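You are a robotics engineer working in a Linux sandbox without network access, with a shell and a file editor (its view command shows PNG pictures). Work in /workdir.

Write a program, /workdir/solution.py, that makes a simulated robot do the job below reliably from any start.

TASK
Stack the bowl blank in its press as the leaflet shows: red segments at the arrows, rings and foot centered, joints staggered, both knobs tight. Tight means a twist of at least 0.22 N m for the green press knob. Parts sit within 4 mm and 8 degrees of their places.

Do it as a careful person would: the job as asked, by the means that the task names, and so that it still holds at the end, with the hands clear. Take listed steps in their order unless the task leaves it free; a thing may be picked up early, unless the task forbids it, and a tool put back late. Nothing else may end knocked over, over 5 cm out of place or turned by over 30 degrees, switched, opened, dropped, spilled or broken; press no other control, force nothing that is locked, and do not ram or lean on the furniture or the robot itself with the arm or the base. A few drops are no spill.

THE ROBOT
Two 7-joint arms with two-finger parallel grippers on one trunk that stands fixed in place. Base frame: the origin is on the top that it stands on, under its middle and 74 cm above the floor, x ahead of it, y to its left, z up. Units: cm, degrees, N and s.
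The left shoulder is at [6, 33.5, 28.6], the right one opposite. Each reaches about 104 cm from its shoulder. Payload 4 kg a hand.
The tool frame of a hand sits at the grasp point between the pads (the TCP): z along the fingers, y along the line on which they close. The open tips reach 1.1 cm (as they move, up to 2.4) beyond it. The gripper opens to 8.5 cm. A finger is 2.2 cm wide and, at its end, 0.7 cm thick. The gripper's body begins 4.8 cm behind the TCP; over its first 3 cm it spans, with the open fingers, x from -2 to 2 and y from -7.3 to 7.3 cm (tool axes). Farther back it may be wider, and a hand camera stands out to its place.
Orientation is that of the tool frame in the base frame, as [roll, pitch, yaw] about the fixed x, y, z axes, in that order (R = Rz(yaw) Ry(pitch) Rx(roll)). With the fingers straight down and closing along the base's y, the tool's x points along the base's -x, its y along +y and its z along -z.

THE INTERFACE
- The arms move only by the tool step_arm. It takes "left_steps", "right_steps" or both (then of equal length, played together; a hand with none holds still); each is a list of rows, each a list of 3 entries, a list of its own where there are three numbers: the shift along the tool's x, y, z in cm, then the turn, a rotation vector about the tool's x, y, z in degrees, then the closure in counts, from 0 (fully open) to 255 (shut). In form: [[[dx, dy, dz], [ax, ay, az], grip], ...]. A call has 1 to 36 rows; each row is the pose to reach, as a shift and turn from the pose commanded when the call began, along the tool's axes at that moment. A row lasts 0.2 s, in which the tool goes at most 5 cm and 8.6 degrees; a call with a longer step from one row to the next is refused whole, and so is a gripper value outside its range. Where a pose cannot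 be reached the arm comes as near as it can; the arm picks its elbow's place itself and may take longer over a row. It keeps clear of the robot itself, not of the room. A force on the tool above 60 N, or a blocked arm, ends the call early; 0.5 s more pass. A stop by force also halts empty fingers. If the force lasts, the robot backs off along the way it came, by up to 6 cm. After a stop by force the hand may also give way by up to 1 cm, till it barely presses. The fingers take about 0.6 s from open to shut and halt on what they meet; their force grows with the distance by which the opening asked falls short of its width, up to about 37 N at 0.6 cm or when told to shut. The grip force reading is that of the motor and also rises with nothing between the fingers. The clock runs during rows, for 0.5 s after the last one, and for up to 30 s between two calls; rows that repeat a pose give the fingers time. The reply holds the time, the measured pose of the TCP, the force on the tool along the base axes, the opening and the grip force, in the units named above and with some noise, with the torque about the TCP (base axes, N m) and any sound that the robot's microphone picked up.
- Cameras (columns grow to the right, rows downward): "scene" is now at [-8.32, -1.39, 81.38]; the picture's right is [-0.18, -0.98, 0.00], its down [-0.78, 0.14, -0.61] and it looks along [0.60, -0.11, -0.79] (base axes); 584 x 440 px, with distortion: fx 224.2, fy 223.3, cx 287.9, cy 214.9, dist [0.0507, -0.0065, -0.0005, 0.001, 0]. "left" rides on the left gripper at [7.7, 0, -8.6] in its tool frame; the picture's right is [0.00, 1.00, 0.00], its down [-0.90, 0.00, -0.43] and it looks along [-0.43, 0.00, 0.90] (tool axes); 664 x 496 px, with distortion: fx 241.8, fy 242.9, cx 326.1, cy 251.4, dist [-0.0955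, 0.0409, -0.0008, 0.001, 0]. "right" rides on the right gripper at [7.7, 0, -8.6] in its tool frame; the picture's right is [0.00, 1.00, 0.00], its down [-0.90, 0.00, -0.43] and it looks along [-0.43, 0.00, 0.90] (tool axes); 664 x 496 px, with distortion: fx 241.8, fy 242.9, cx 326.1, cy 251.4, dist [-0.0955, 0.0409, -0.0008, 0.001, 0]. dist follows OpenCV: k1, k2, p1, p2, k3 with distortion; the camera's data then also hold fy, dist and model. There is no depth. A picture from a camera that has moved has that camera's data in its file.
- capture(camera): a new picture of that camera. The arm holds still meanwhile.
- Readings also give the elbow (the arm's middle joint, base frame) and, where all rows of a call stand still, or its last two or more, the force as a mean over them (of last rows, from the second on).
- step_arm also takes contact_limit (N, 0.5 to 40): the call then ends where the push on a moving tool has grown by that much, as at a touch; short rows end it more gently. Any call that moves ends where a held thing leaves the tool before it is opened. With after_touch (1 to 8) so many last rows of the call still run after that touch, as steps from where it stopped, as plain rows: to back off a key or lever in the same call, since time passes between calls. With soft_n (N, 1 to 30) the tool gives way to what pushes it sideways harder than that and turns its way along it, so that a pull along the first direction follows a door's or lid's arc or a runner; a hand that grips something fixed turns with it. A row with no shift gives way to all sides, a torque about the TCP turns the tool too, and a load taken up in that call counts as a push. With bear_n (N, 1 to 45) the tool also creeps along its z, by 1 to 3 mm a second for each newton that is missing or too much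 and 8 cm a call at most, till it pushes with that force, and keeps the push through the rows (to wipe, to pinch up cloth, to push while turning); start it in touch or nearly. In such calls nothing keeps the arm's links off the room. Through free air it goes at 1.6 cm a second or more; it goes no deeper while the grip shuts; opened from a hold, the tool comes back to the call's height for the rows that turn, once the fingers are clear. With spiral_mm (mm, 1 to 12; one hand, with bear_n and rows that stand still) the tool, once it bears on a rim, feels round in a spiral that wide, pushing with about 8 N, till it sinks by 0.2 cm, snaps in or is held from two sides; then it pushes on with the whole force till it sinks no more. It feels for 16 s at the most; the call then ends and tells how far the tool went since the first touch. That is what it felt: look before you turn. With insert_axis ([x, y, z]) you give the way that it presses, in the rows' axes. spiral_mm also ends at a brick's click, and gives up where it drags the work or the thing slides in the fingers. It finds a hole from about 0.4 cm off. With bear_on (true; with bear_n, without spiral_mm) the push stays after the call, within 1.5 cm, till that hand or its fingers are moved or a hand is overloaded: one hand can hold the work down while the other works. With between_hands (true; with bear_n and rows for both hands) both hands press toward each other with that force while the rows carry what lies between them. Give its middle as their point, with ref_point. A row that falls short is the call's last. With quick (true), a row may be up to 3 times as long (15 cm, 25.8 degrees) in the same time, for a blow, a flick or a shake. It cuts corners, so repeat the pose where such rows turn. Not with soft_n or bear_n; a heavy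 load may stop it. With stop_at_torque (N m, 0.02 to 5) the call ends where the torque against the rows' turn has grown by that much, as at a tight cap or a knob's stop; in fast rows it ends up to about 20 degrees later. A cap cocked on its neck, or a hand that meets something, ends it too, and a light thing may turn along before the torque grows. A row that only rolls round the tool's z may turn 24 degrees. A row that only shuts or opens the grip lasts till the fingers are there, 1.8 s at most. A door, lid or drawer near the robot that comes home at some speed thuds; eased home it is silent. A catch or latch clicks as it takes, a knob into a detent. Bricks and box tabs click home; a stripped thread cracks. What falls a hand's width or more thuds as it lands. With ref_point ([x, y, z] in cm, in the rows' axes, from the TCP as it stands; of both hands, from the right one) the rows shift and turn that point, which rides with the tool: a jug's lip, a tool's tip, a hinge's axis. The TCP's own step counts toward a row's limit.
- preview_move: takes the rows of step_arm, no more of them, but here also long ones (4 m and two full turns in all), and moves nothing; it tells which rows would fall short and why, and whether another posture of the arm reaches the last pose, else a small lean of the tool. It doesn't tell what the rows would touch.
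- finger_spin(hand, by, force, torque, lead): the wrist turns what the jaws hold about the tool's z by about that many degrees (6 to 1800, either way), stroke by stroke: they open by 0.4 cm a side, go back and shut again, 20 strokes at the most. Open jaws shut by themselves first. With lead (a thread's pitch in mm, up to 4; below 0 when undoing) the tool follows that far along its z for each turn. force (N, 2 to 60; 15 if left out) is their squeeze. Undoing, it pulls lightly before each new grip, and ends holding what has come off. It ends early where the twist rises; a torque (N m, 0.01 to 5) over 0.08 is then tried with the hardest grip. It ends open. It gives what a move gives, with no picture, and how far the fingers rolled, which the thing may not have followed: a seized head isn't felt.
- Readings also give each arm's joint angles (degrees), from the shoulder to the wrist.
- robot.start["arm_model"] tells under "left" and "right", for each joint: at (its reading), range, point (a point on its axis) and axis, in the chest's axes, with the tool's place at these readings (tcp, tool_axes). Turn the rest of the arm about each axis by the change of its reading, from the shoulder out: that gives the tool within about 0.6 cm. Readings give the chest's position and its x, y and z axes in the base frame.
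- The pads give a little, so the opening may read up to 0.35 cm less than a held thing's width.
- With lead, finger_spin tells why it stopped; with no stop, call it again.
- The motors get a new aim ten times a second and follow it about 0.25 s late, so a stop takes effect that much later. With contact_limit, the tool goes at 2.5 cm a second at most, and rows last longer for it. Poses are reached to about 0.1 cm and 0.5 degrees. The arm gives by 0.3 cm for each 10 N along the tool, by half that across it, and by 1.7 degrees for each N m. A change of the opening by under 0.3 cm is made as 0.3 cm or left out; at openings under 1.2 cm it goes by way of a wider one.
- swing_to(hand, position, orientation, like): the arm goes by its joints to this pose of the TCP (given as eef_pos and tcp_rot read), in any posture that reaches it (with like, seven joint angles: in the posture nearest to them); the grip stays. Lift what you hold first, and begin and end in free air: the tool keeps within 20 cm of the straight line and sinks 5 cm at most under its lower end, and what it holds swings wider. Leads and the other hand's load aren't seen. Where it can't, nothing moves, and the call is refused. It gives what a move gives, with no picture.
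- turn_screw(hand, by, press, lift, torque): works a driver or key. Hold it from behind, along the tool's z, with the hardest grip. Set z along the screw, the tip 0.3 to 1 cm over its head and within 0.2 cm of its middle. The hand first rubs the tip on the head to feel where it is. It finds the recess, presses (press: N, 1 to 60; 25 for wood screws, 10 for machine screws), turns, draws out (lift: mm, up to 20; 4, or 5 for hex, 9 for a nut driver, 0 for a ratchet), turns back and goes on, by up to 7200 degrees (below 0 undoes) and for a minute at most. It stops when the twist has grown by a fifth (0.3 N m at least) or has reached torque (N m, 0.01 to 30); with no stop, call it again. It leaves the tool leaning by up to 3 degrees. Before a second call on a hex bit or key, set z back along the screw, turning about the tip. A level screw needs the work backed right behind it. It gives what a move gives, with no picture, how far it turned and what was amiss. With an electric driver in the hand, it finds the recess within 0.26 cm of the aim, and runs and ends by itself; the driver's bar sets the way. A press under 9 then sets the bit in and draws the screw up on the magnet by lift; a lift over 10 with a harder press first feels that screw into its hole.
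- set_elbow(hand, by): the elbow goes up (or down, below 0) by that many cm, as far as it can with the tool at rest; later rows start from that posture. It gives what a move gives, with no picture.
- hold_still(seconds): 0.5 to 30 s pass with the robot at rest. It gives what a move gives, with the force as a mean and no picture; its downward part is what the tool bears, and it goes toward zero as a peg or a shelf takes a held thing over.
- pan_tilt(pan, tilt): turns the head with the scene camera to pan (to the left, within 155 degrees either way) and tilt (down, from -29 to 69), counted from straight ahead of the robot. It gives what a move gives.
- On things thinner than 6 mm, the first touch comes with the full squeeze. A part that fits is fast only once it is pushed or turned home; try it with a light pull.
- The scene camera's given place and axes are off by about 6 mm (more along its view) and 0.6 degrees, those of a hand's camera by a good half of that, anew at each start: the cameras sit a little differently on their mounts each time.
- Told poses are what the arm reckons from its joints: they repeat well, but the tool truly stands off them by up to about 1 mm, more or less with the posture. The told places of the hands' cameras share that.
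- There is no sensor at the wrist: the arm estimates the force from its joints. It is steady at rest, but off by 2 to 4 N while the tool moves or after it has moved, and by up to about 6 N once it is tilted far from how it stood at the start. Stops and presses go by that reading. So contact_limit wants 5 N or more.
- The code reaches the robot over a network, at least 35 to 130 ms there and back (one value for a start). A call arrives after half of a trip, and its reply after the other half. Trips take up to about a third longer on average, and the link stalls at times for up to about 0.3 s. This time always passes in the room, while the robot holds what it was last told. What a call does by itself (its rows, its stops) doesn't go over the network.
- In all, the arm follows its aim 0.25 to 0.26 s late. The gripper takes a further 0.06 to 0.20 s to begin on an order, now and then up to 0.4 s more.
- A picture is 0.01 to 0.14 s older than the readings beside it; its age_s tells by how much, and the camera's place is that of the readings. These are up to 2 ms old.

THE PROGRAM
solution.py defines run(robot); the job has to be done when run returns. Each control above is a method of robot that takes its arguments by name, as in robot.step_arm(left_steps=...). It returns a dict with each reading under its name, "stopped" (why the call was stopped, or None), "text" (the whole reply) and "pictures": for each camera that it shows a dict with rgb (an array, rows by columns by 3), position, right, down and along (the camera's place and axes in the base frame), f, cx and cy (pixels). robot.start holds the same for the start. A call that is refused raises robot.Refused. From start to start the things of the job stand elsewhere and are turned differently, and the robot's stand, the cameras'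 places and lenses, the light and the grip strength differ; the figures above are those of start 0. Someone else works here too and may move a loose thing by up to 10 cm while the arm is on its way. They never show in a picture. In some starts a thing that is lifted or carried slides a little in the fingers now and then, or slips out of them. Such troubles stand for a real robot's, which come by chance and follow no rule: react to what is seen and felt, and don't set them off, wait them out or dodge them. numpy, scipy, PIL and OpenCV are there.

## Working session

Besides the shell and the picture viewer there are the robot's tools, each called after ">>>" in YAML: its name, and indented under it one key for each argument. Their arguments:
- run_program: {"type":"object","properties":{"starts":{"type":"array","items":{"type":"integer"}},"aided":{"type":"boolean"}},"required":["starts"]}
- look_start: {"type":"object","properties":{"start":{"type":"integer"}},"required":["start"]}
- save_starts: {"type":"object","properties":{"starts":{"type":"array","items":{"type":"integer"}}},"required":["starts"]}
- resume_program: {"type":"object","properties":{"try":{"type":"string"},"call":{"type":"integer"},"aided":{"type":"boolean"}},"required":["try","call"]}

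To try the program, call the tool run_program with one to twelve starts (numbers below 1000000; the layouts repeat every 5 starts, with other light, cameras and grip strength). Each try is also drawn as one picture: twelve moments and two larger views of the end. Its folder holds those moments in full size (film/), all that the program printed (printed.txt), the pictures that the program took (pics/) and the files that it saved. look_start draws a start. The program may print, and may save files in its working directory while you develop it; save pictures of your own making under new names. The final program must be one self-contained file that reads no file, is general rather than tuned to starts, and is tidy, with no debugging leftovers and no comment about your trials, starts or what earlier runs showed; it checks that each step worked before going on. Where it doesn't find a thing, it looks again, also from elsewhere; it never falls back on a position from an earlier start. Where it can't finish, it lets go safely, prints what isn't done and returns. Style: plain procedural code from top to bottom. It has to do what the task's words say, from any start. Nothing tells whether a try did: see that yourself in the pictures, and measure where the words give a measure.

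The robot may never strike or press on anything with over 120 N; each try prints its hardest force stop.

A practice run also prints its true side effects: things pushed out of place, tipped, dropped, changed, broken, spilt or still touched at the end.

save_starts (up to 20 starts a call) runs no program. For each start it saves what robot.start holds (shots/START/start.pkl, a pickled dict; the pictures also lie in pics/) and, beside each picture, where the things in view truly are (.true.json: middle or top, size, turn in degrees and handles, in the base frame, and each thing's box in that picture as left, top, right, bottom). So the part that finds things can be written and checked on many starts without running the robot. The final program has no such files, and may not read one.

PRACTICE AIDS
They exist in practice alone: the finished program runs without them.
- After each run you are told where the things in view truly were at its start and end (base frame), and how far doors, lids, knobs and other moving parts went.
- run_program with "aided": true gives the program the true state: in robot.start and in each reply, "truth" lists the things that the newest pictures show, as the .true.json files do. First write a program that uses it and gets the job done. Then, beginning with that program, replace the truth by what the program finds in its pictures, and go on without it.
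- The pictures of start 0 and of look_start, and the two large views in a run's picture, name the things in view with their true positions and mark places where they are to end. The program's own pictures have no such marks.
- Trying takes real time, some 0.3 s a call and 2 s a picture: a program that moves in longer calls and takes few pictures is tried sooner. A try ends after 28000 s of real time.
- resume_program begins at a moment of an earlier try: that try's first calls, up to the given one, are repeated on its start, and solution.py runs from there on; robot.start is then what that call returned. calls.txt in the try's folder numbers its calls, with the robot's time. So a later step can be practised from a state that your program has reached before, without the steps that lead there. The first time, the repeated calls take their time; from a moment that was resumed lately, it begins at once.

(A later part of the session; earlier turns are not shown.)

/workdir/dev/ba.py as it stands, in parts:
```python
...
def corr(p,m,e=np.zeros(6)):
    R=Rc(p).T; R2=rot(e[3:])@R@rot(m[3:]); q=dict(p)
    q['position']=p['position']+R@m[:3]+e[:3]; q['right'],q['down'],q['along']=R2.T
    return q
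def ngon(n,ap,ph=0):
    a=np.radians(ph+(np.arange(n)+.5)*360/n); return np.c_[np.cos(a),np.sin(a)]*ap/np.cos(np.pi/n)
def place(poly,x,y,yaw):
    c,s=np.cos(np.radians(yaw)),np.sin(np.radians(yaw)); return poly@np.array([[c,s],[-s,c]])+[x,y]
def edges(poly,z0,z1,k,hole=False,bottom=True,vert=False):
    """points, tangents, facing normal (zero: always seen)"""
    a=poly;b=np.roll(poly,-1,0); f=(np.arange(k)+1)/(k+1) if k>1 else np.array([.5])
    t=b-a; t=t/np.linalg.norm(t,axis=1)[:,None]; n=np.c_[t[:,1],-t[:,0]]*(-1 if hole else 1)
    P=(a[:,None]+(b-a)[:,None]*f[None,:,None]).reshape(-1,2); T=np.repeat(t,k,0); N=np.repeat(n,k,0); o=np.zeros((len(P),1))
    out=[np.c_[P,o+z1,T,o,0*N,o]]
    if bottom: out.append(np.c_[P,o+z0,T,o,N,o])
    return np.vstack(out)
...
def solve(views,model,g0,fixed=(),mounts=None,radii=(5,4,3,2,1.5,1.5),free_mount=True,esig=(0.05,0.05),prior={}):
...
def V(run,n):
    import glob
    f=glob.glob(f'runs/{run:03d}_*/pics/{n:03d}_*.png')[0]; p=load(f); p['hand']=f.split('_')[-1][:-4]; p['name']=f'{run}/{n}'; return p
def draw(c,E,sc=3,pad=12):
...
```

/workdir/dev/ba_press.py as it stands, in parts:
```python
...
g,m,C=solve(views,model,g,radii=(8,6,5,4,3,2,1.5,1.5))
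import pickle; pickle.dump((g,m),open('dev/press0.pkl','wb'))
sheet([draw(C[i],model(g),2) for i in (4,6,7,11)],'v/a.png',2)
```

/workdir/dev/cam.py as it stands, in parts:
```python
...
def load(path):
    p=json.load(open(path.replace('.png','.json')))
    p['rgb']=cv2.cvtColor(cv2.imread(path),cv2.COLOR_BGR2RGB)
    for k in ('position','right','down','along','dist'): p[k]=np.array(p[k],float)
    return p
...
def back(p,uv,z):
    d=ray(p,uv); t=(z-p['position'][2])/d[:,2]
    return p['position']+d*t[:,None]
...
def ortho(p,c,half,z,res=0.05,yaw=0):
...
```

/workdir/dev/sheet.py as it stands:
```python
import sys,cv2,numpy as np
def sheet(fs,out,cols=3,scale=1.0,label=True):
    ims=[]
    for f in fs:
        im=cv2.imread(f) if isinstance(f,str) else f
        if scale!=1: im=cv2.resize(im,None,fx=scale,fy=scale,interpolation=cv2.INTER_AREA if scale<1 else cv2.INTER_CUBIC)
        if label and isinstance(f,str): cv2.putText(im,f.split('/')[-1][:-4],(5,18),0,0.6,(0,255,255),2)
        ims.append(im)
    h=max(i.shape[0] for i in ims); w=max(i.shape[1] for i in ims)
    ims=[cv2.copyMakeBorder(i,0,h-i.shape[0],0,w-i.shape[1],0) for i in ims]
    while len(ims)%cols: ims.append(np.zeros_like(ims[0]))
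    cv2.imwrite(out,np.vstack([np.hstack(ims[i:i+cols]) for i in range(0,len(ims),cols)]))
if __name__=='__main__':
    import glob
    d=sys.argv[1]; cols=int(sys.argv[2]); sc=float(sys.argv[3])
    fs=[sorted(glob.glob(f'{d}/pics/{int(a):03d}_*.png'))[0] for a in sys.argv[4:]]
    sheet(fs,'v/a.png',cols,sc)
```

```bash
cd /workdir; cat > dev/ba_parts.py <<'EOF'
from ba import *
from sheet import sheet
import pickle
g0,m=pickle.load(open('dev/press0.pkl','rb'))
ims=[]
vl=[V(5,n) for n in (46,53,55,58,60,64)]+[V(3,36),V(3,2),V(3,24)]
def ring(g):
    pl=lambda p:place(p,g['x'],g['y'],g['yaw'])
    return np.vstack([edges(pl(ngon(12,g['o'])),g['z0'],g['z1'],4),edges(pl(ngon(12,g['i'])),g['z0'],g['z1'],3,hole=True)])
for g in (dict(x=67,y=13.2,yaw=42,o=7.1,i=4.4,z0=.9,z1=2.7),dict(x=67,y=13.2,yaw=57,o=7.1,i=4.4,z0=.9,z1=2.7),dict(x=56.3,y=25.3,yaw=52,o=5.9,i=2.8,z0=.9,z1=2.7)):
    g,_,C=solve(vl,ring,g,mounts=m,free_mount=False,radii=(6,5,4,3,2,1.5)); ims.append(draw(C[6],ring(g),3))
c=corr(vl[3],m['left'])
H=back(c,[[832-664,133],[1199-664,162]],3.0); print(H,np.linalg.norm(H[0]-H[1]))
def bar(g):
    pl=lambda p:place(p,g['x'],g['y'],g['yaw'])
    return np.vstack([edges(pl(np.array([[1,-1],[1,1],[-1,1],[-1,-1]])*[g['L'],g['W']]),g['z0'],g['z1'],14)]+[edges(pl(ngon(16,g['r'])+[s*g['h'],0]),0,g['z1'],1,bottom=False) for s in (1,-1)])
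d=H[1]-H[0]
g=dict(x=H.mean(0)[0],y=H.mean(0)[1],yaw=np.degrees(np.arctan2(d[1],d[0])),L=13.2,W=1.7,z0=.9,z1=3.0,r=.5,h=11.5)
g,_,C=solve(vl,bar,g,mounts=m,free_mount=False,radii=(7,6,5,4,3,2,1.5)); ims.append(draw(C[3],bar(g),2)); ims.append(draw(C[2],bar(g),2));ims.append(draw(C[6],bar(g),2))
sheet(ims,'v/a.png',3)
EOF
time python3 dev/ba_parts.py | grep -v mad
```

```text
{'x': 66.92, 'y': 13.188, 'yaw': 41.592, 'o': 7.211, 'i': 4.602, 'z0': 0.96, 'z1': 2.711}
{'left': [0.106, 0.023, -0.237, -0.082, 0.0, -0.378], 'right': [0.149, 0.1, -0.56, 0.087, 0.083, -0.069]}
{'x': 66.921, 'y': 13.191, 'yaw': 67.665, 'o': 7.256, 'i': 4.649, 'z0': 0.982, 'z1': 2.707}
{'left': [0.106, 0.023, -0.237, -0.082, 0.0, -0.378], 'right': [0.149, 0.1, -0.56, 0.087, 0.083, -0.069]}
{'x': 56.223, 'y': 25.241, 'yaw': 51.55, 'o': 6.014, 'i': 2.984, 'z0': 0.985, 'z1': 2.709}
{'left': [0.106, 0.023, -0.237, -0.082, 0.0, -0.378], 'right': [0.149, 0.1, -0.56, 0.087, 0.083, -0.069]}
[[64.88868514 36.61618141  3.        ]
 [80.27790853 19.28476159  3.        ]] 23.177711480526973
{'x': 72.55, 'y': 27.962, 'yaw': -48.371, 'L': 13.332, 'W': 1.805, 'z0': 0.944, 'z1': 3.078, 'r': 0.456, 'h': 11.534}
{'left': [0.106, 0.023, -0.237, -0.082, 0.0, -0.378], 'right': [0.149, 0.1, -0.56, 0.087, 0.083, -0.069]}
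real	0m9.389s
user	0m17.507s
sys	0m0.116s
```

View /workdir/v/a.png

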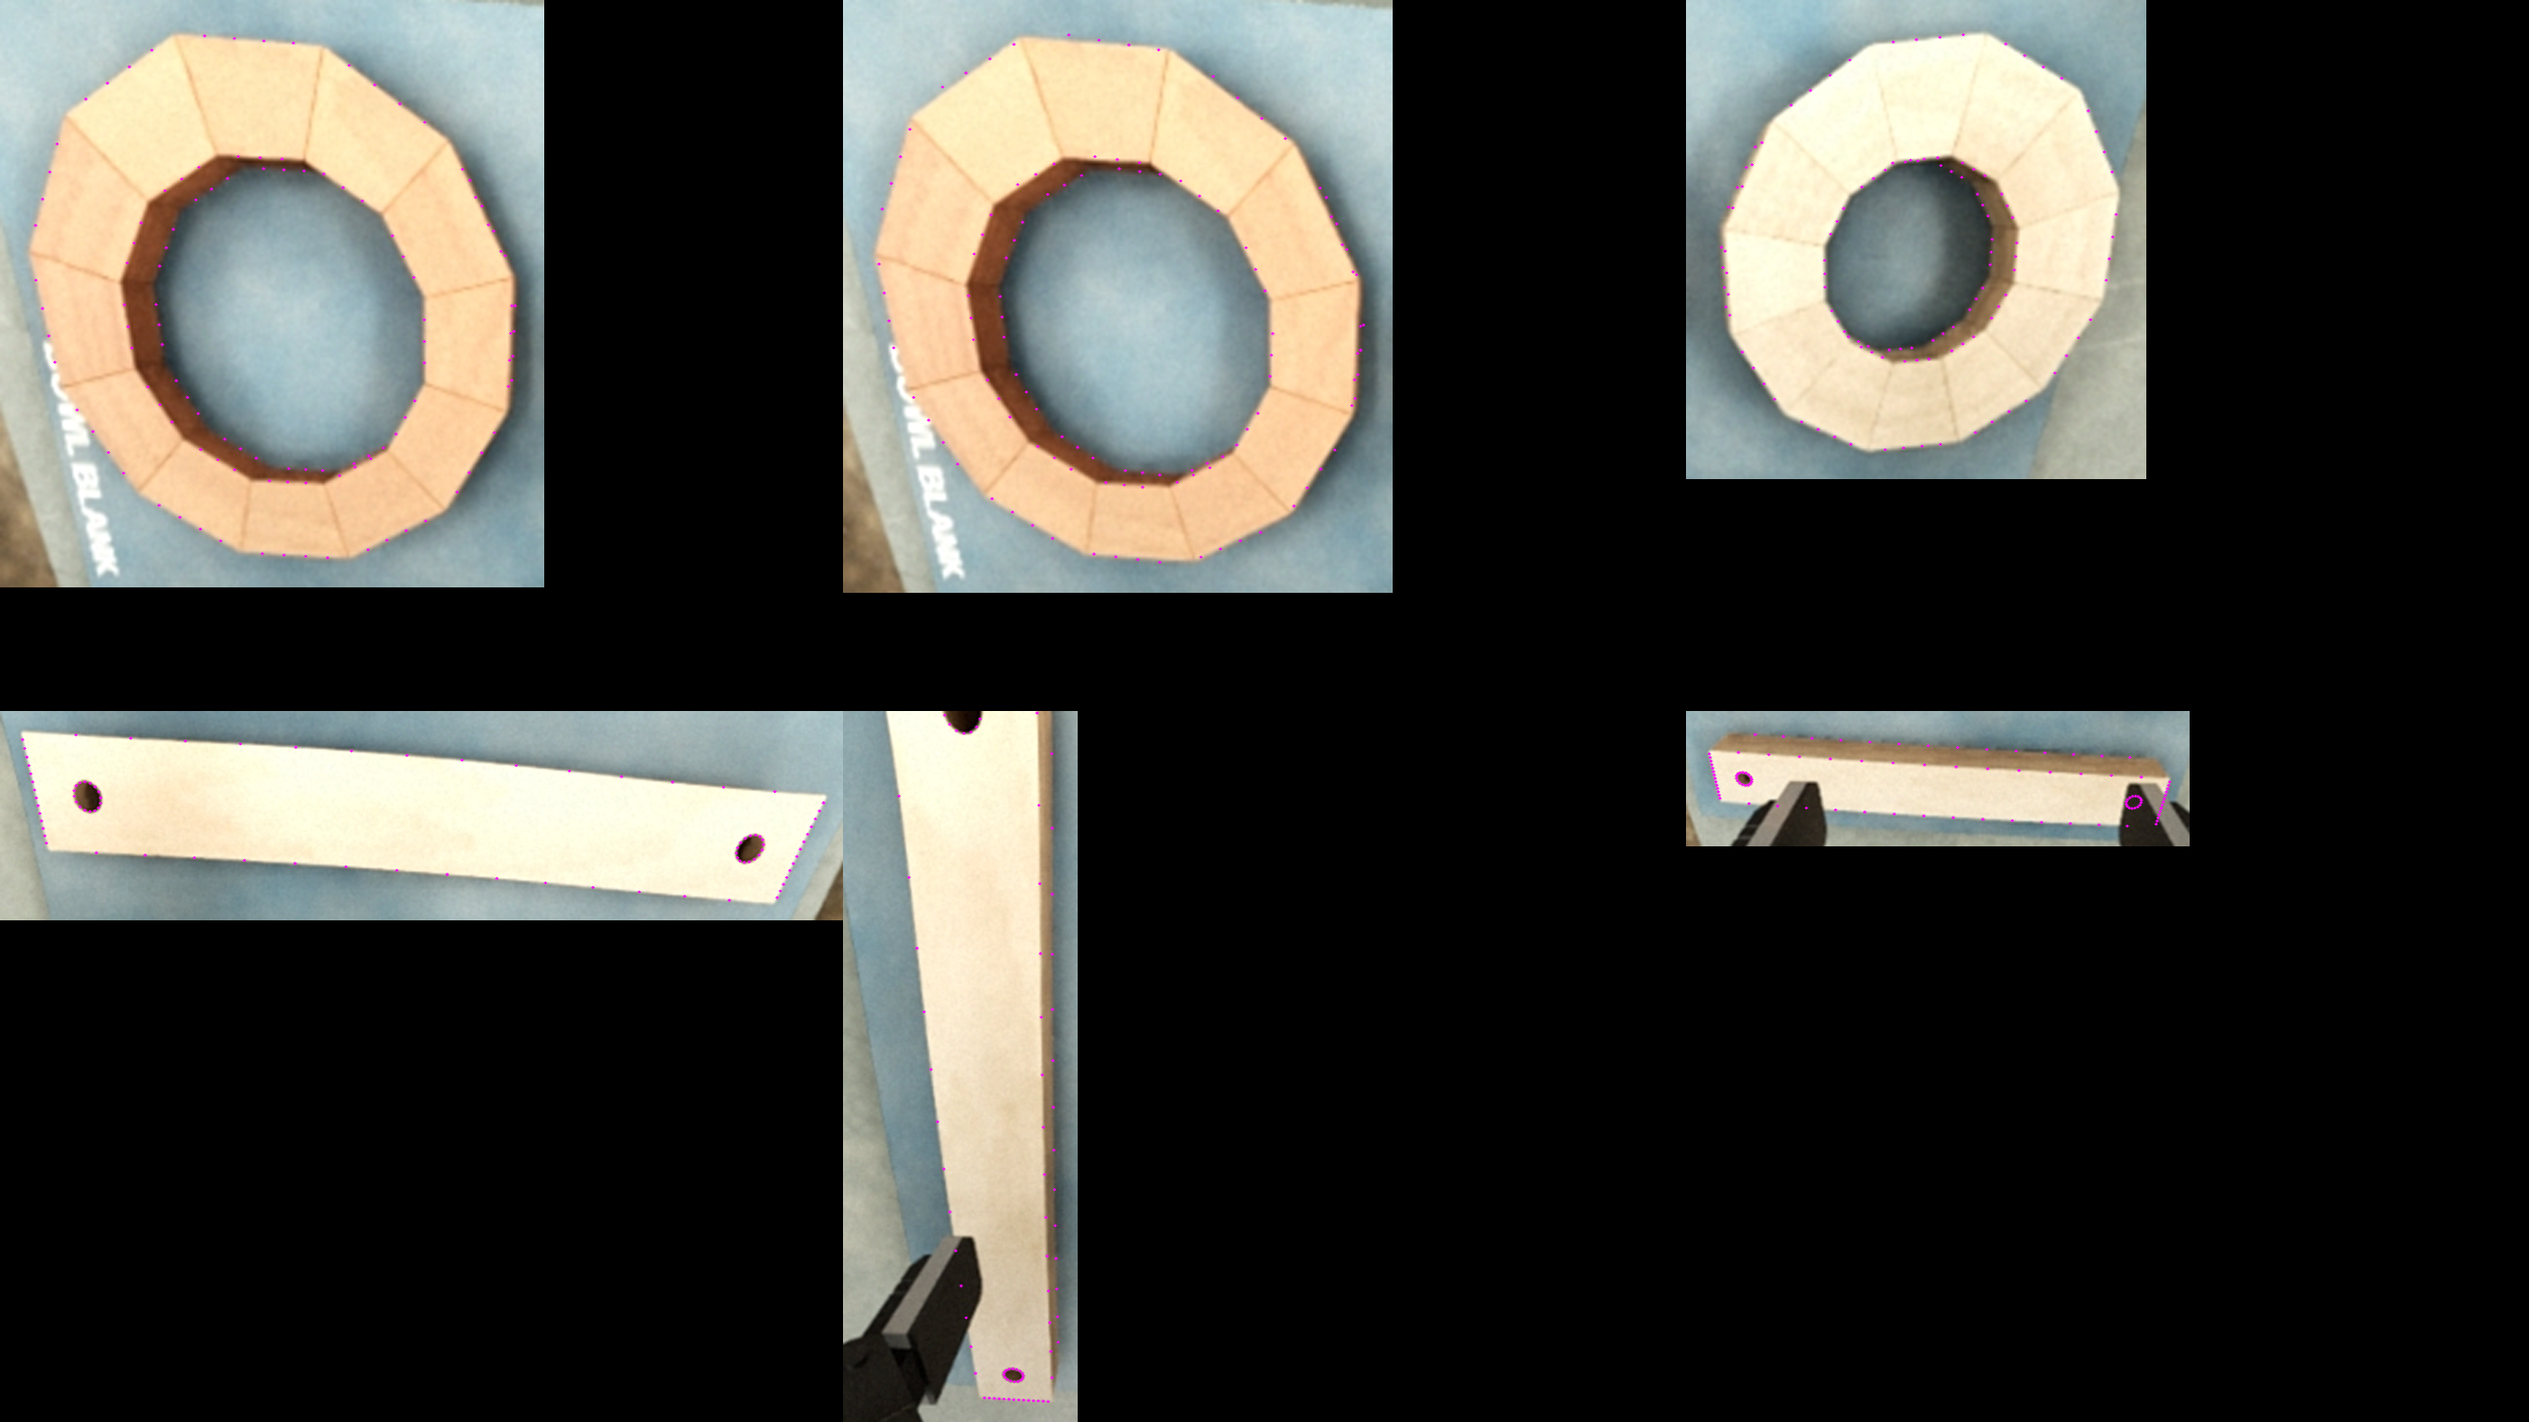

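```bash
cd /workdir; cat > dev/ba_parts2.py <<'EOF'
from ba import *
from sheet import sheet
import pickle
g0,m=pickle.load(open('dev/press0.pkl','rb'))
ims=[]
vr=[V(3,30),V(3,32),V(3,34),V(5,41),V(5,22),V(4,40),V(4,35),V(5,71),V(3,24)]
S=[(23.1,-25.6,135),(18.4,-20.9,139),(27.8,-20.9,-47),(23.1,-16.2,-44),(27.9,-11.5,136),(27.7,-30.3,131)]
def segs(g):
    E=[]
    for i in range(len(S)):
        poly=np.array([[g['d'],-g['lo']],[g['d'],g['lo']],[-g['d'],g['li']],[-g['d'],-g['li']]])
        E.append(edges(place(poly,g[f'x{i}'],g[f'y{i}'],g[f'a{i}']),g['z0'],g['z1'],5))
    return np.vstack(E)
g=dict(d=1.2,lo=2.05,li=1.41,z0=.9,z1=3.1)
for i,s in enumerate(S): g.update({f'x{i}':s[0]-.08,f'y{i}':s[1],f'a{i}':s[2]})
g,_,C=solve([vr[i] for i in (0,1,2,3,4,5,7)],segs,g,mounts=m,free_mount=False,radii=(4,3,2,1.5)); ims.append(draw(C[1],segs(g),2))
def foot(g):
    pl=lambda p:place(p,g['x'],g['y'],0)
    return np.vstack([edges(pl(ngon(48,g['R'])),g['z0'],g['zm'],1),edges(pl(ngon(32,g['r'])),g['zm'],g['z1'],1)])
g=dict(x=20.15,y=-6.7,R=4.4,r=2.2,z0=.9,zm=2.2,z1=3.7)
g,_,C=solve([vr[i] for i in (0,2,3,5,7,8)]+[V(3,26)],foot,g,mounts=m,free_mount=False,radii=(4,3,2,1.5)); ims.append(draw(C[2],foot(g),4));ims.append(draw(C[3],foot(g),5))
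C=[corr(v,m[v['hand']]) for v in vr]
for c,z in ((C[2],3.6),(C[3],3.6)):
    ims.append(ortho(c,[13.3,-13.7],4,z,0.015,0)[...,::-1])
k=C[5]['rgb'][215:275,40:180,::-1]; ims.append(cv2.resize(k,None,fx=5,fy=5,interpolation=cv2.INTER_CUBIC))
k=C[6]['rgb'][240:320,180:370,::-1]; ims.append(cv2.resize(k,None,fx=4,fy=4,interpolation=cv2.INTER_CUBIC))
r=V(4,42); ims.append(cv2.resize(r['rgb'][90:160,60:140,::-1],None,fx=7,fy=7,interpolation=cv2.INTER_CUBIC))
r=V(4,40); ims.append(cv2.resize(r['rgb'][160:230,290:370,::-1],None,fx=7,fy=7,interpolation=cv2.INTER_CUBIC))
sheet(ims,'v/a.png',3)
EOF
time python3 dev/ba_parts2.py | grep -v mad
```

```text
{'d': 1.197, 'lo': 2.053, 'li': 1.416, 'z0': 1.016, 'z1': 3.124, 'x0': 23.012, 'y0': -25.583, 'a0': 135.072, 'x1': 18.356, 'y1': -20.917, 'a1': 138.992, 'x2': 27.743, 'y2': -20.843, 'a2': -46.67, 'x3': 23.081, 'y3': -16.18, 'a3': -44.372, 'x4': 27.806, 'y4': -11.442, 'a4': 135.955, 'x5': 27.676, 'y5': -30.233, 'a5': 131.363}
{'left': [0.106, 0.023, -0.237, -0.082, 0.0, -0.378], 'right': [0.149, 0.1, -0.56, 0.087, 0.083, -0.069]}
{'x': 20.12, 'y': -6.718, 'R': 4.379, 'r': 2.189, 'z0': 1.017, 'zm': 2.13, 'z1': 3.725}
{'left': [0.106, 0.023, -0.237, -0.082, 0.0, -0.378], 'right': [0.149, 0.1, -0.56, 0.087, 0.083, -0.069]}
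real	0m3.422s
user	0m6.177s
sys	0m0.092s
```

View /workdir/v/a.png

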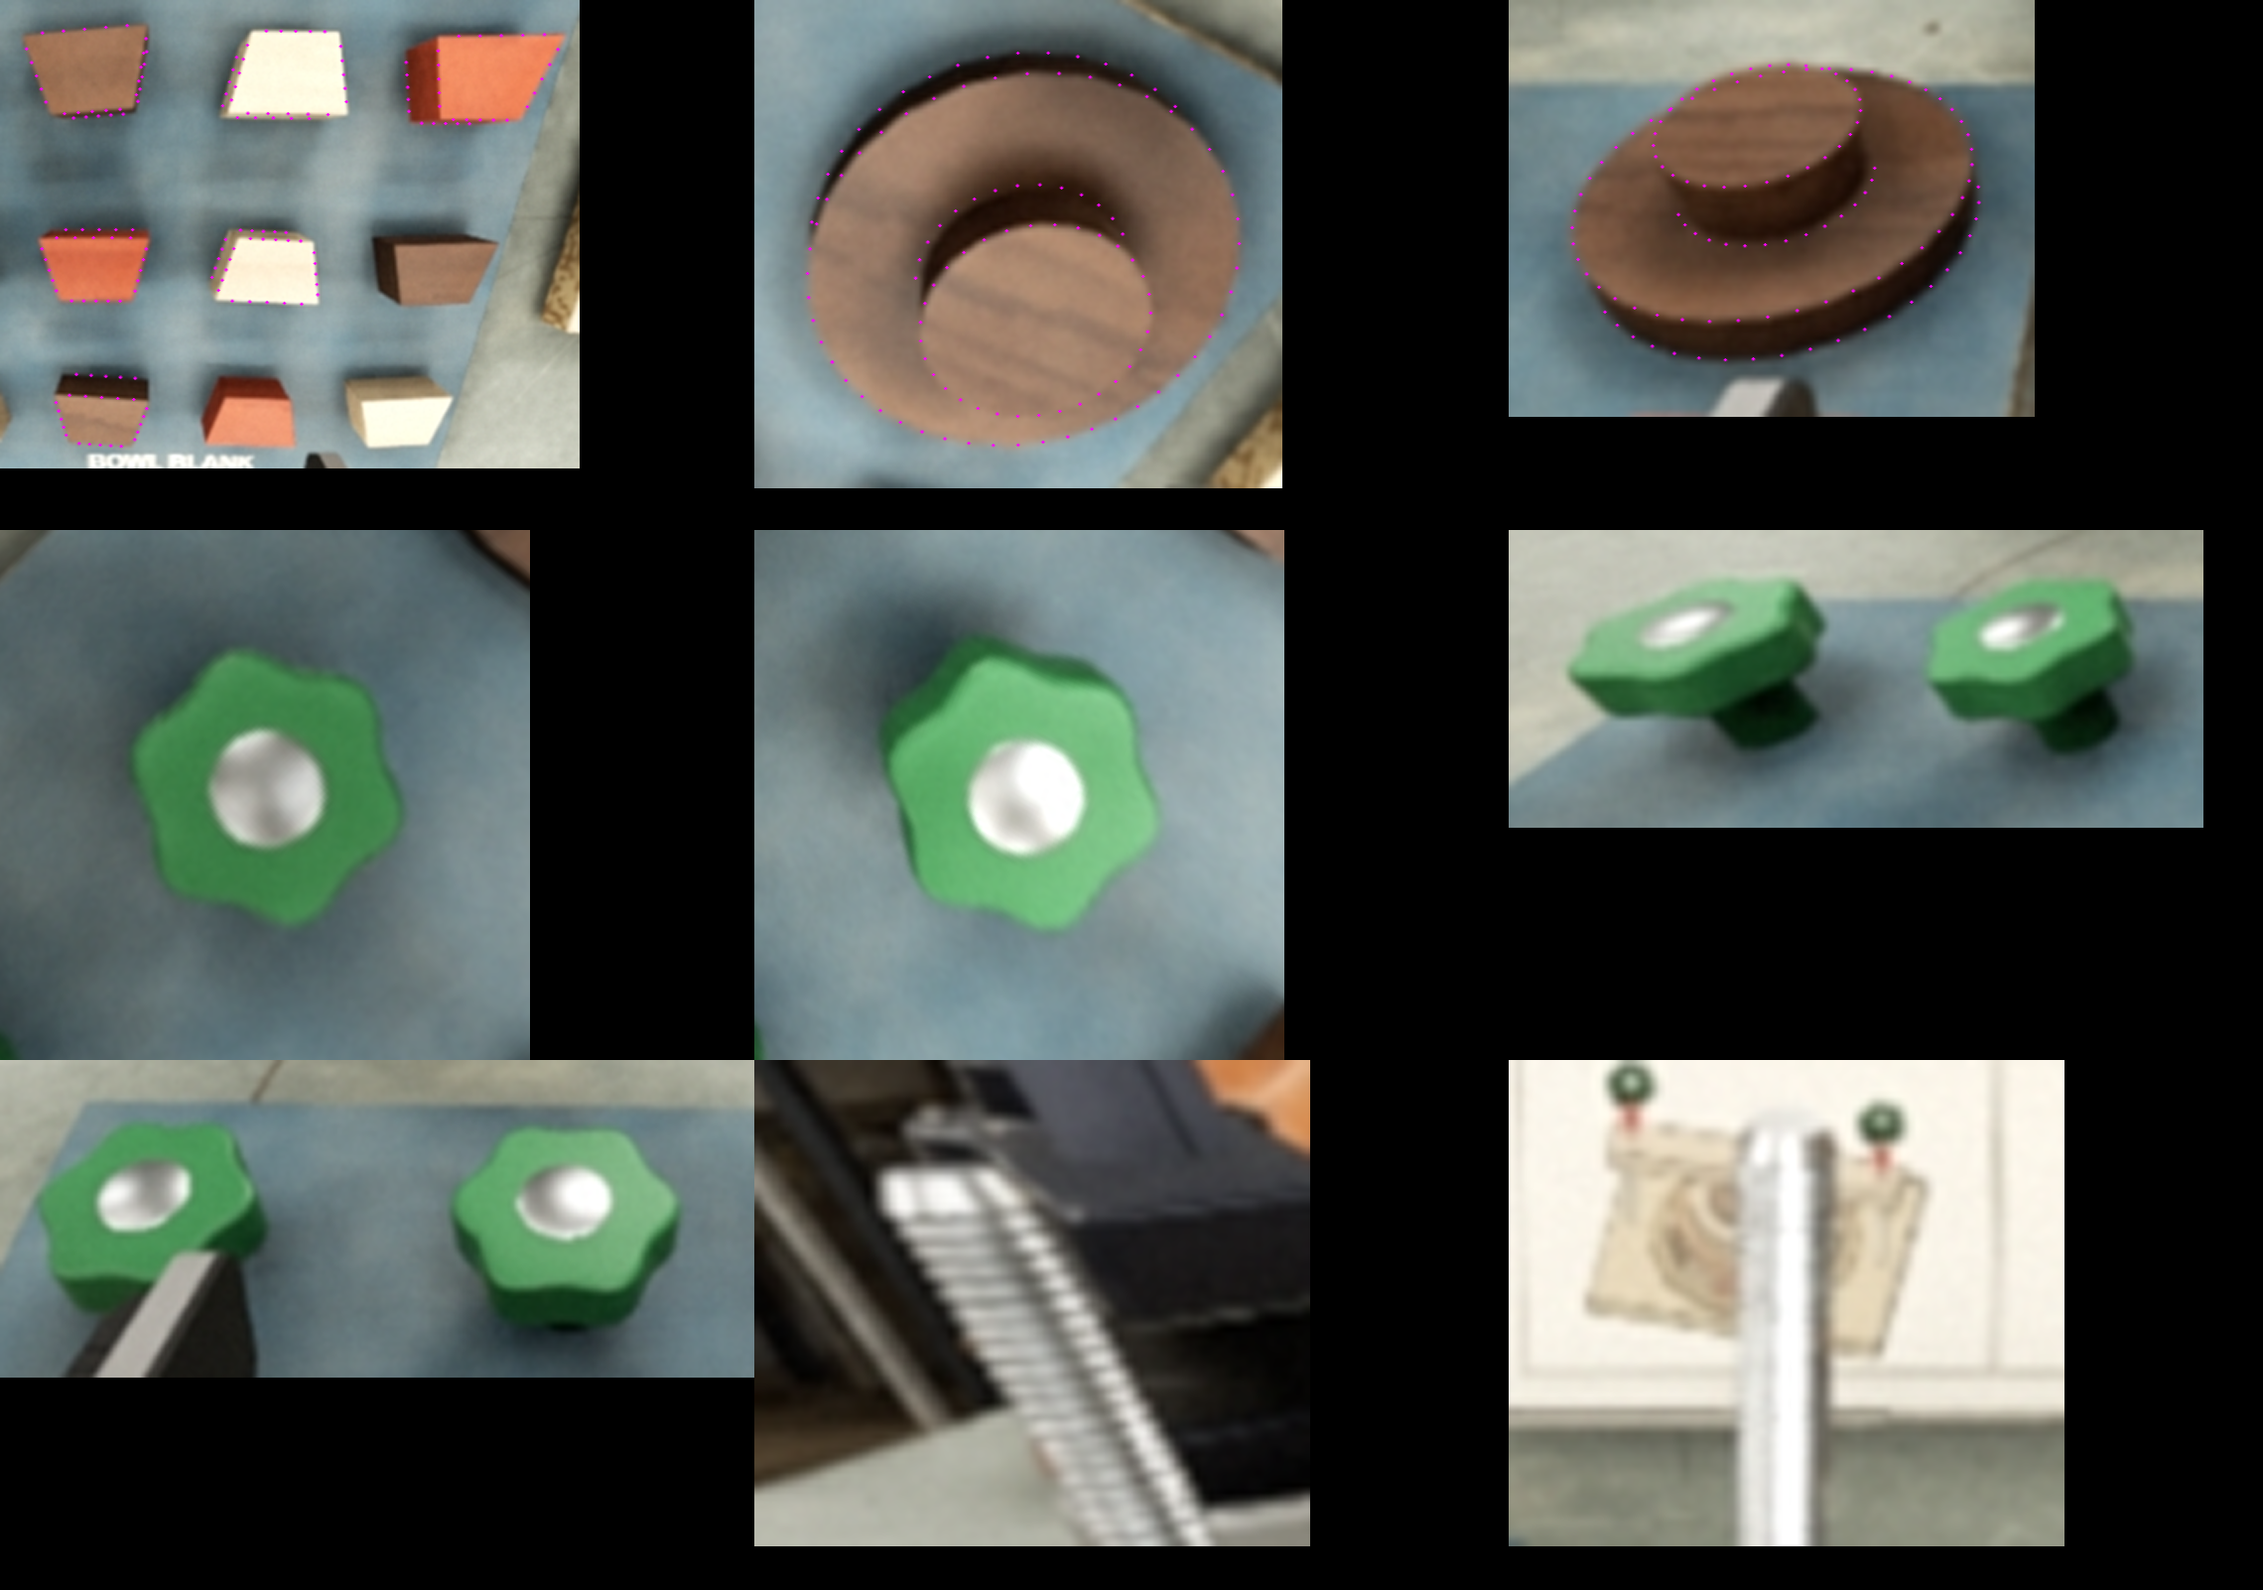

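```bash
cd /workdir; cat > dev/ba_parts3.py <<'EOF'
from ba import *
from sheet import sheet
import pickle
g0,m=pickle.load(open('dev/press0.pkl','rb'))
ims=[]
vr=[V(3,34),V(5,41),V(4,40),V(4,35),V(5,71),V(3,24)]
def knob(g):
    E=[]
    for i in (0,1):
        a=np.radians(np.arange(48)*7.5); r=g['R']+g['A']*np.cos(6*a)+g['B']*np.cos(12*a)
        pl=lambda p:place(p,g[f'x{i}'],g[f'y{i}'],g[f'a{i}'])
        E+=[edges(pl(np.c_[r*np.cos(a),r*np.sin(a)]),g['zm'],g['z1'],1),edges(pl(ngon(20,g['c'])),0,g['zc'],1,bottom=False)]
    return np.vstack(E)
g=dict(x0=13.25,y0=-13.7,a0=44,x1=7.6,y1=-19.45,a1=44,R=1.95,A=.13,B=0,c=.87,zm=2.6,z1=3.6,zc=3.6)
g,_,C=solve(vr,knob,g,mounts=m,free_mount=False,radii=(5,4,3,2,1.5))
E=knob(g)
for i in (0,1,2,3):
    H=np.vstack([edges(place(ngon(16,0.9),g[f'x{j}'],g[f'y{j}'],0),.9,.9,1,bottom=False) for j in (0,1)])
    ims.append(draw(C[i],np.vstack([E,H]),5))
for r in (V(4,42),V(4,40),V(3,26)):
    c=corr(r,m['right']); x,y=place(np.array([[-11.5,0]]),g0['x'],g0['y'],g0['yaw'])[0]
    H=np.vstack([edges(place(ngon(12,q),x,y,0),z,z,1,bottom=False) for z,q in ((14.1,.28),(13.7,.4),(12.5,.4))])
    ims.append(draw(c,H,9))
sheet(ims,'v/a.png',2,0.8)
EOF
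time python3 dev/ba_parts3.py
```

```text
{'x0': 13.279, 'y0': -13.572, 'a0': 44.376, 'x1': 7.77, 'y1': -19.095, 'a1': 45.06, 'R': 1.917, 'A': 0.148, 'B': 0.004, 'c': 0.839, 'zm': 2.845, 'z1': 3.943, 'zc': 4.007}
{'left': [0.106, 0.023, -0.237, -0.082, 0.0, -0.378], 'right': [0.149, 0.1, -0.56, 0.087, 0.083, -0.069]}
3/34 148 mad 0.27 [-0.03 -0.02 -0.01 -0.    0.01  0.  ]
5/41 163 mad 0.25 [-0.   -0.03  0.02 -0.01 -0.   -0.01]
4/40 174 mad 0.20 [-0.    0.02 -0.01  0.01 -0.01 -0.01]
4/35 128 mad 0.25 [ 0.03 -0.01  0.01  0.   -0.    0.  ]
5/71 140 mad 0.16 [ 0.03  0.03 -0.02  0.01 -0.02 -0.01]
3/24 168 mad 0.23 [-0.02  0.01  0.01  0.    0.01 -0.01]
real	0m2.117s
user	0m3.691s
sys	0m0.088s
```

View /workdir/v/a.png

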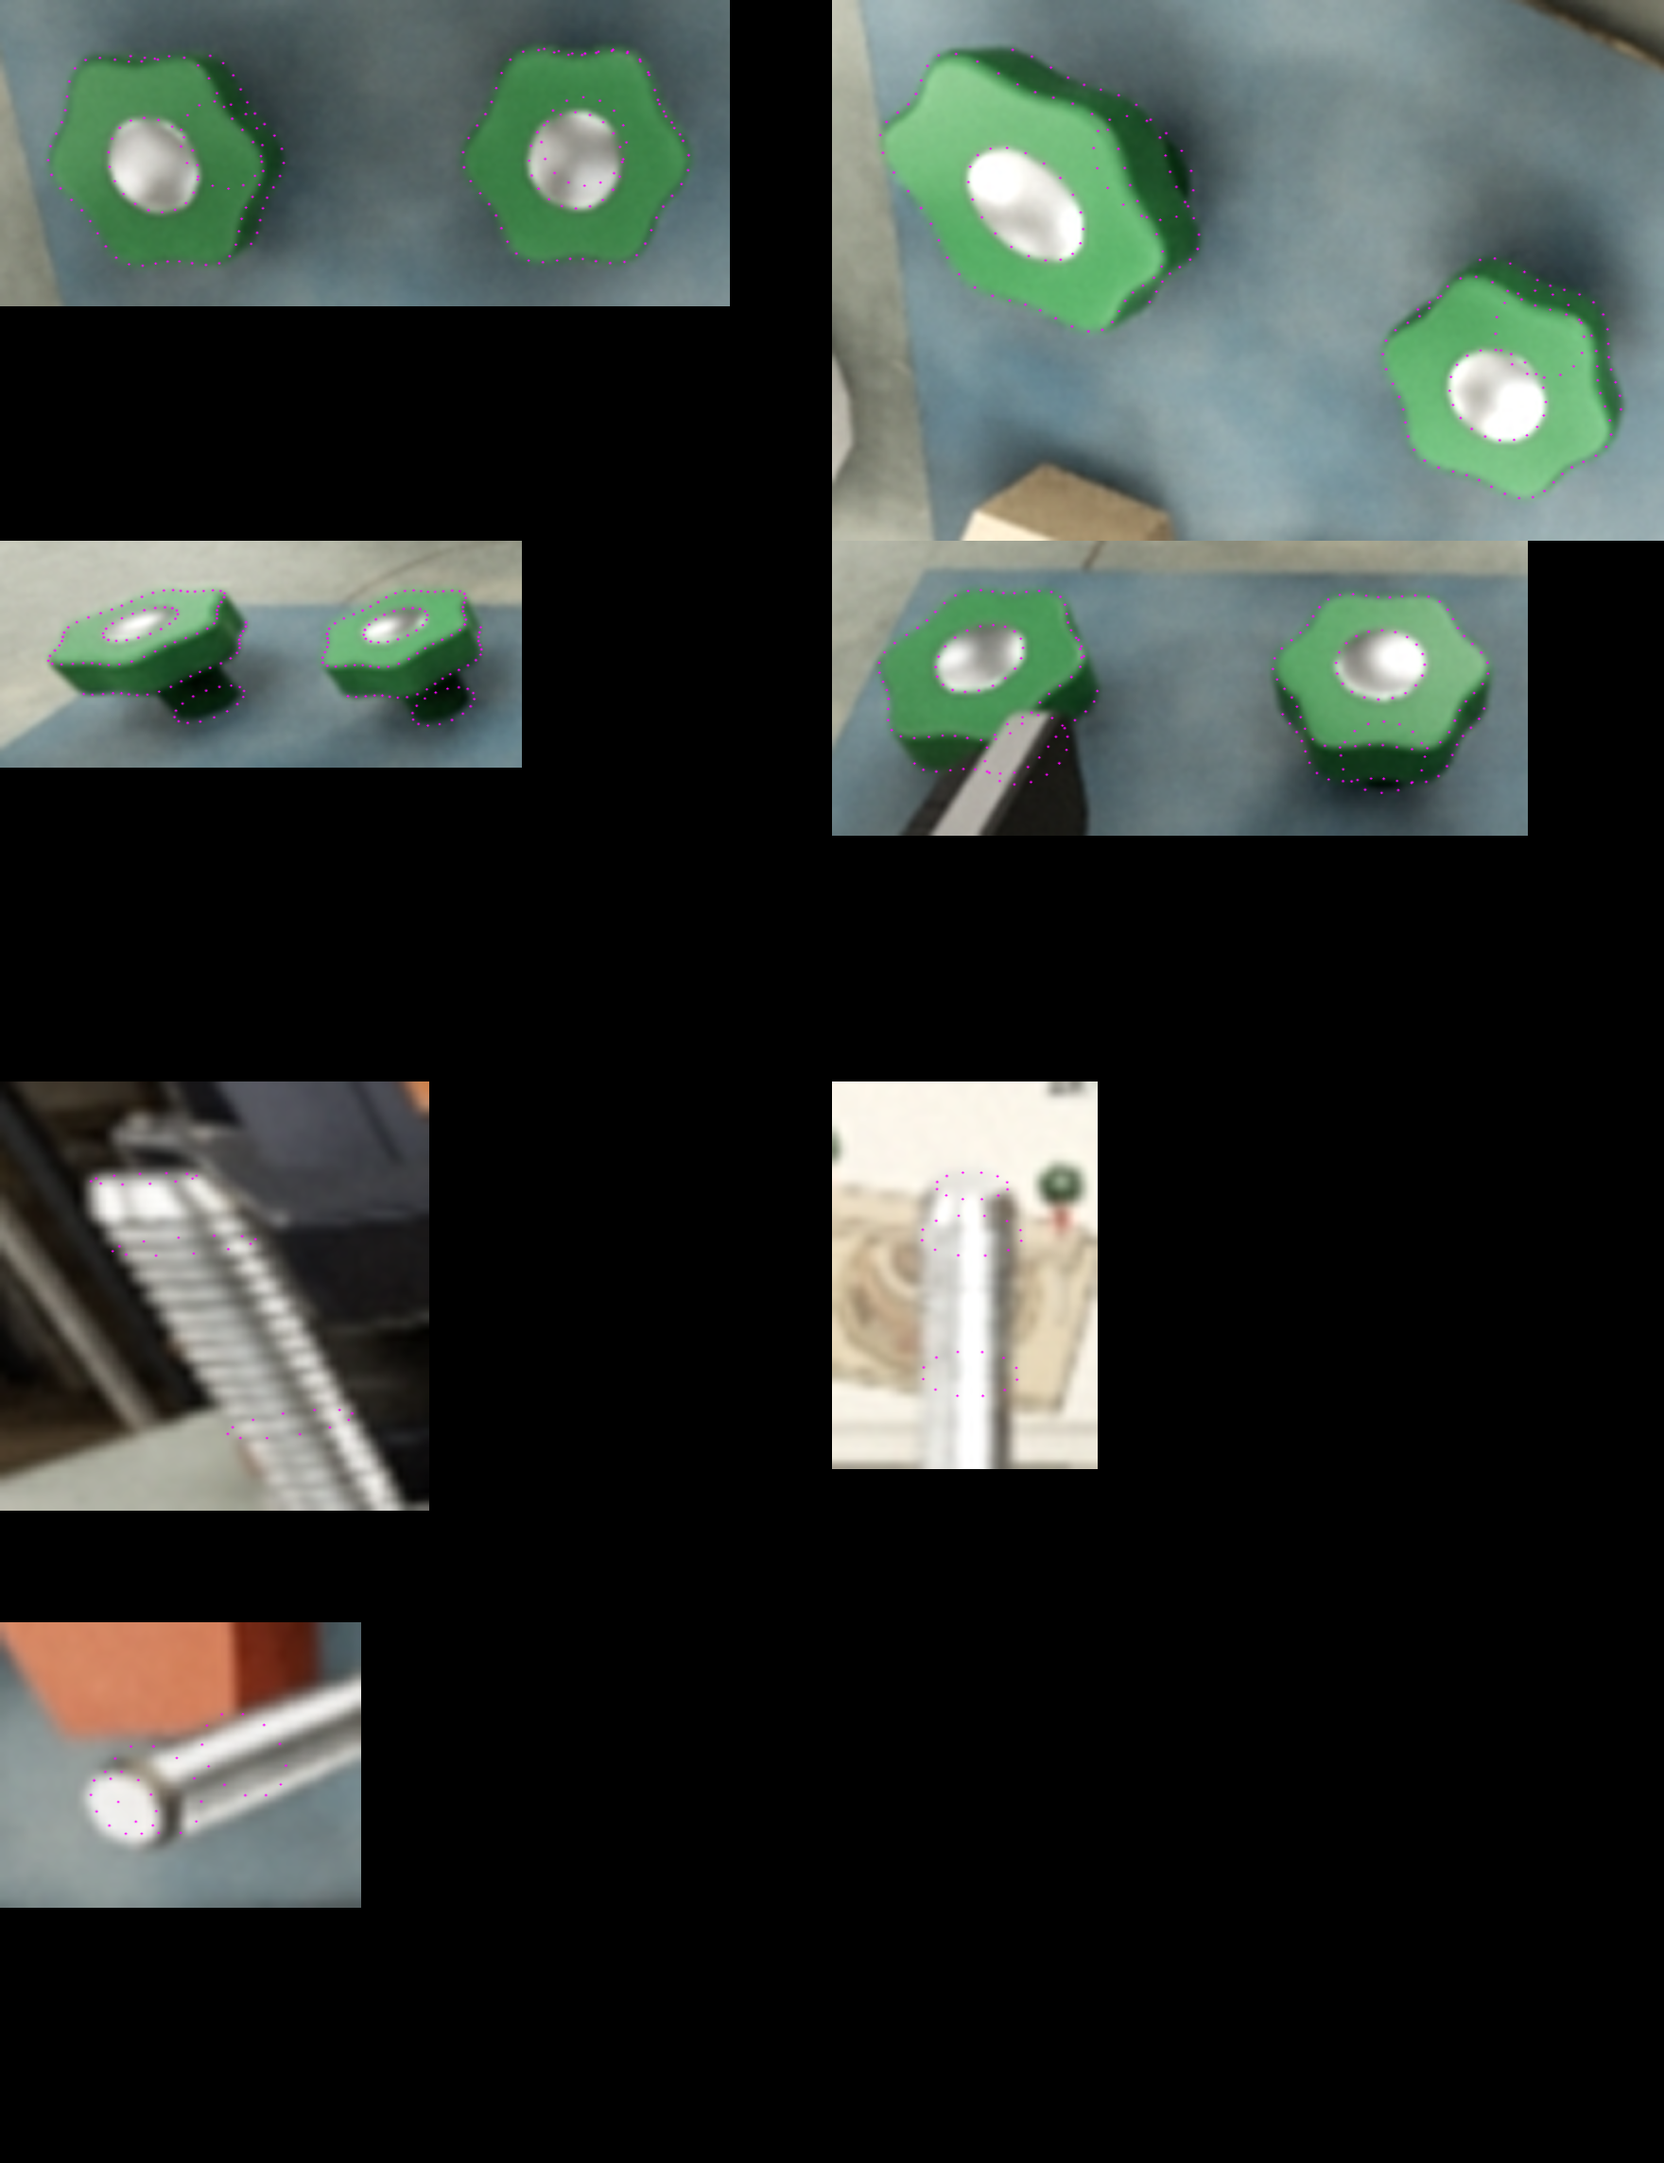

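```bash
cd /workdir; cat > dev/mv2.py <<'EOF'
import numpy as np, cv2
from scipy.spatial.transform import Rotation as Rot
np.set_printoptions(suppress=True,precision=2,linewidth=200)
ST={}; CMD={}
GRIP={'left':0,'right':0}
def upd(r):
    for k,v in r.items():
        if k!='pictures': ST[k]=v
    return r
def pose(h):
    return np.array(ST[h+'_eef_pos'],float), Rot.from_euler('xyz',ST[h+'_tcp_rot'],degrees=True).as_matrix()
def down(yaw,tilt=0):
    a=np.radians(yaw);t=np.radians(tilt)
    d=np.array([np.cos(a),np.sin(a),0]);up=np.array([0,0,1.])
    z=d*np.sin(t)-up*np.cos(t); x=d*np.cos(t)+up*np.sin(t)
    return np.array([x,np.cross(z,x),z]).T
def move(robot,h,p,R=None,grip=None,step=3.5,ang=8,hold=0,**kw):
    if grip is not None: GRIP[h]=grip
    p=np.array(p,float)
    if h not in CMD: CMD[h]=pose(h)
    p0,R0=CMD[h]
    if R is None: R=R0
    d=R0.T@(p-p0); w=Rot.from_matrix(R0.T@R).as_rotvec(degrees=True)
    n=max(1,int(np.ceil(max(np.linalg.norm(d)/step,np.linalg.norm(w)/ang))))
    rows=[[list(d*min(i,n)/n),list(w*min(i,n)/n),GRIP[h]] for i in range(1,n+1+hold)]
    r=upd(robot.step_arm(**{h+'_steps':rows},**kw))
    CMD[h]=(p,R) if not r['stopped'] else pose(h)
    p1,R1=pose(h)
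    print(h[0],p,'err',p1-p,Rot.from_matrix(R1@R.T).as_rotvec(degrees=True),r['stopped'] or '','t',r['time'],'j',r[h+'_joint angles'],'F',r[h+'_contact_force'],'w',r[h+'_width'])
    known=('time','left_','right_','chest','head')
    for l in r['text'].split('\n'):
        if not l.startswith(known): print('    >>',l)
    return r
EOF
cat dev/mv2.py > solution.py; cat >> solution.py <<'EOF'
def run(robot):
    upd(robot.start)
    move(robot,'left',[60,30,30],down(200))
    move(robot,'right',[45,-10,25],down(100))
    P=np.array([41,3.7,20.])
    move(robot,'right',P,down(60,30))
    move(robot,'right',P)
    move(robot,'right',P,hold=5)
    for ax in (0,1,2):
        for k in (1,2,3,4,3,2,1,0,-1,-2,0):
            e=np.zeros(3); e[ax]=0.04*k
            move(robot,'right',P+e)
    for k in (.2,.4,.6,.8,.4,0,-.4,0): move(robot,'right',P,down(60+k,30))
    for z in (18,17,16,15.5,15,14.5,14,13,12,20,12,20): move(robot,'right',[41,3.7,z])
    move(robot,'right',[41,3.7,12],step=0.5)
    move(robot,'right',[41,3.7,11],step=0.1)
    move(robot,'right',[41,3.7,22])
    move(robot,'right',[32,-22,20],down(140,30))
    move(robot,'right',[28,-22,12],down(200,30))
    for p in ([23.1,-25.6],[18.4,-20.9],[13.6,-25.7],[18.3,-30.3],[23,-35],[27.7,-30.3],[32.5,-25.5],[37.2,-20.8]):
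        move(robot,'right',p+[7],down(225,30)); robot.capture(camera='right')
EOF
```

```text
(no output)
```

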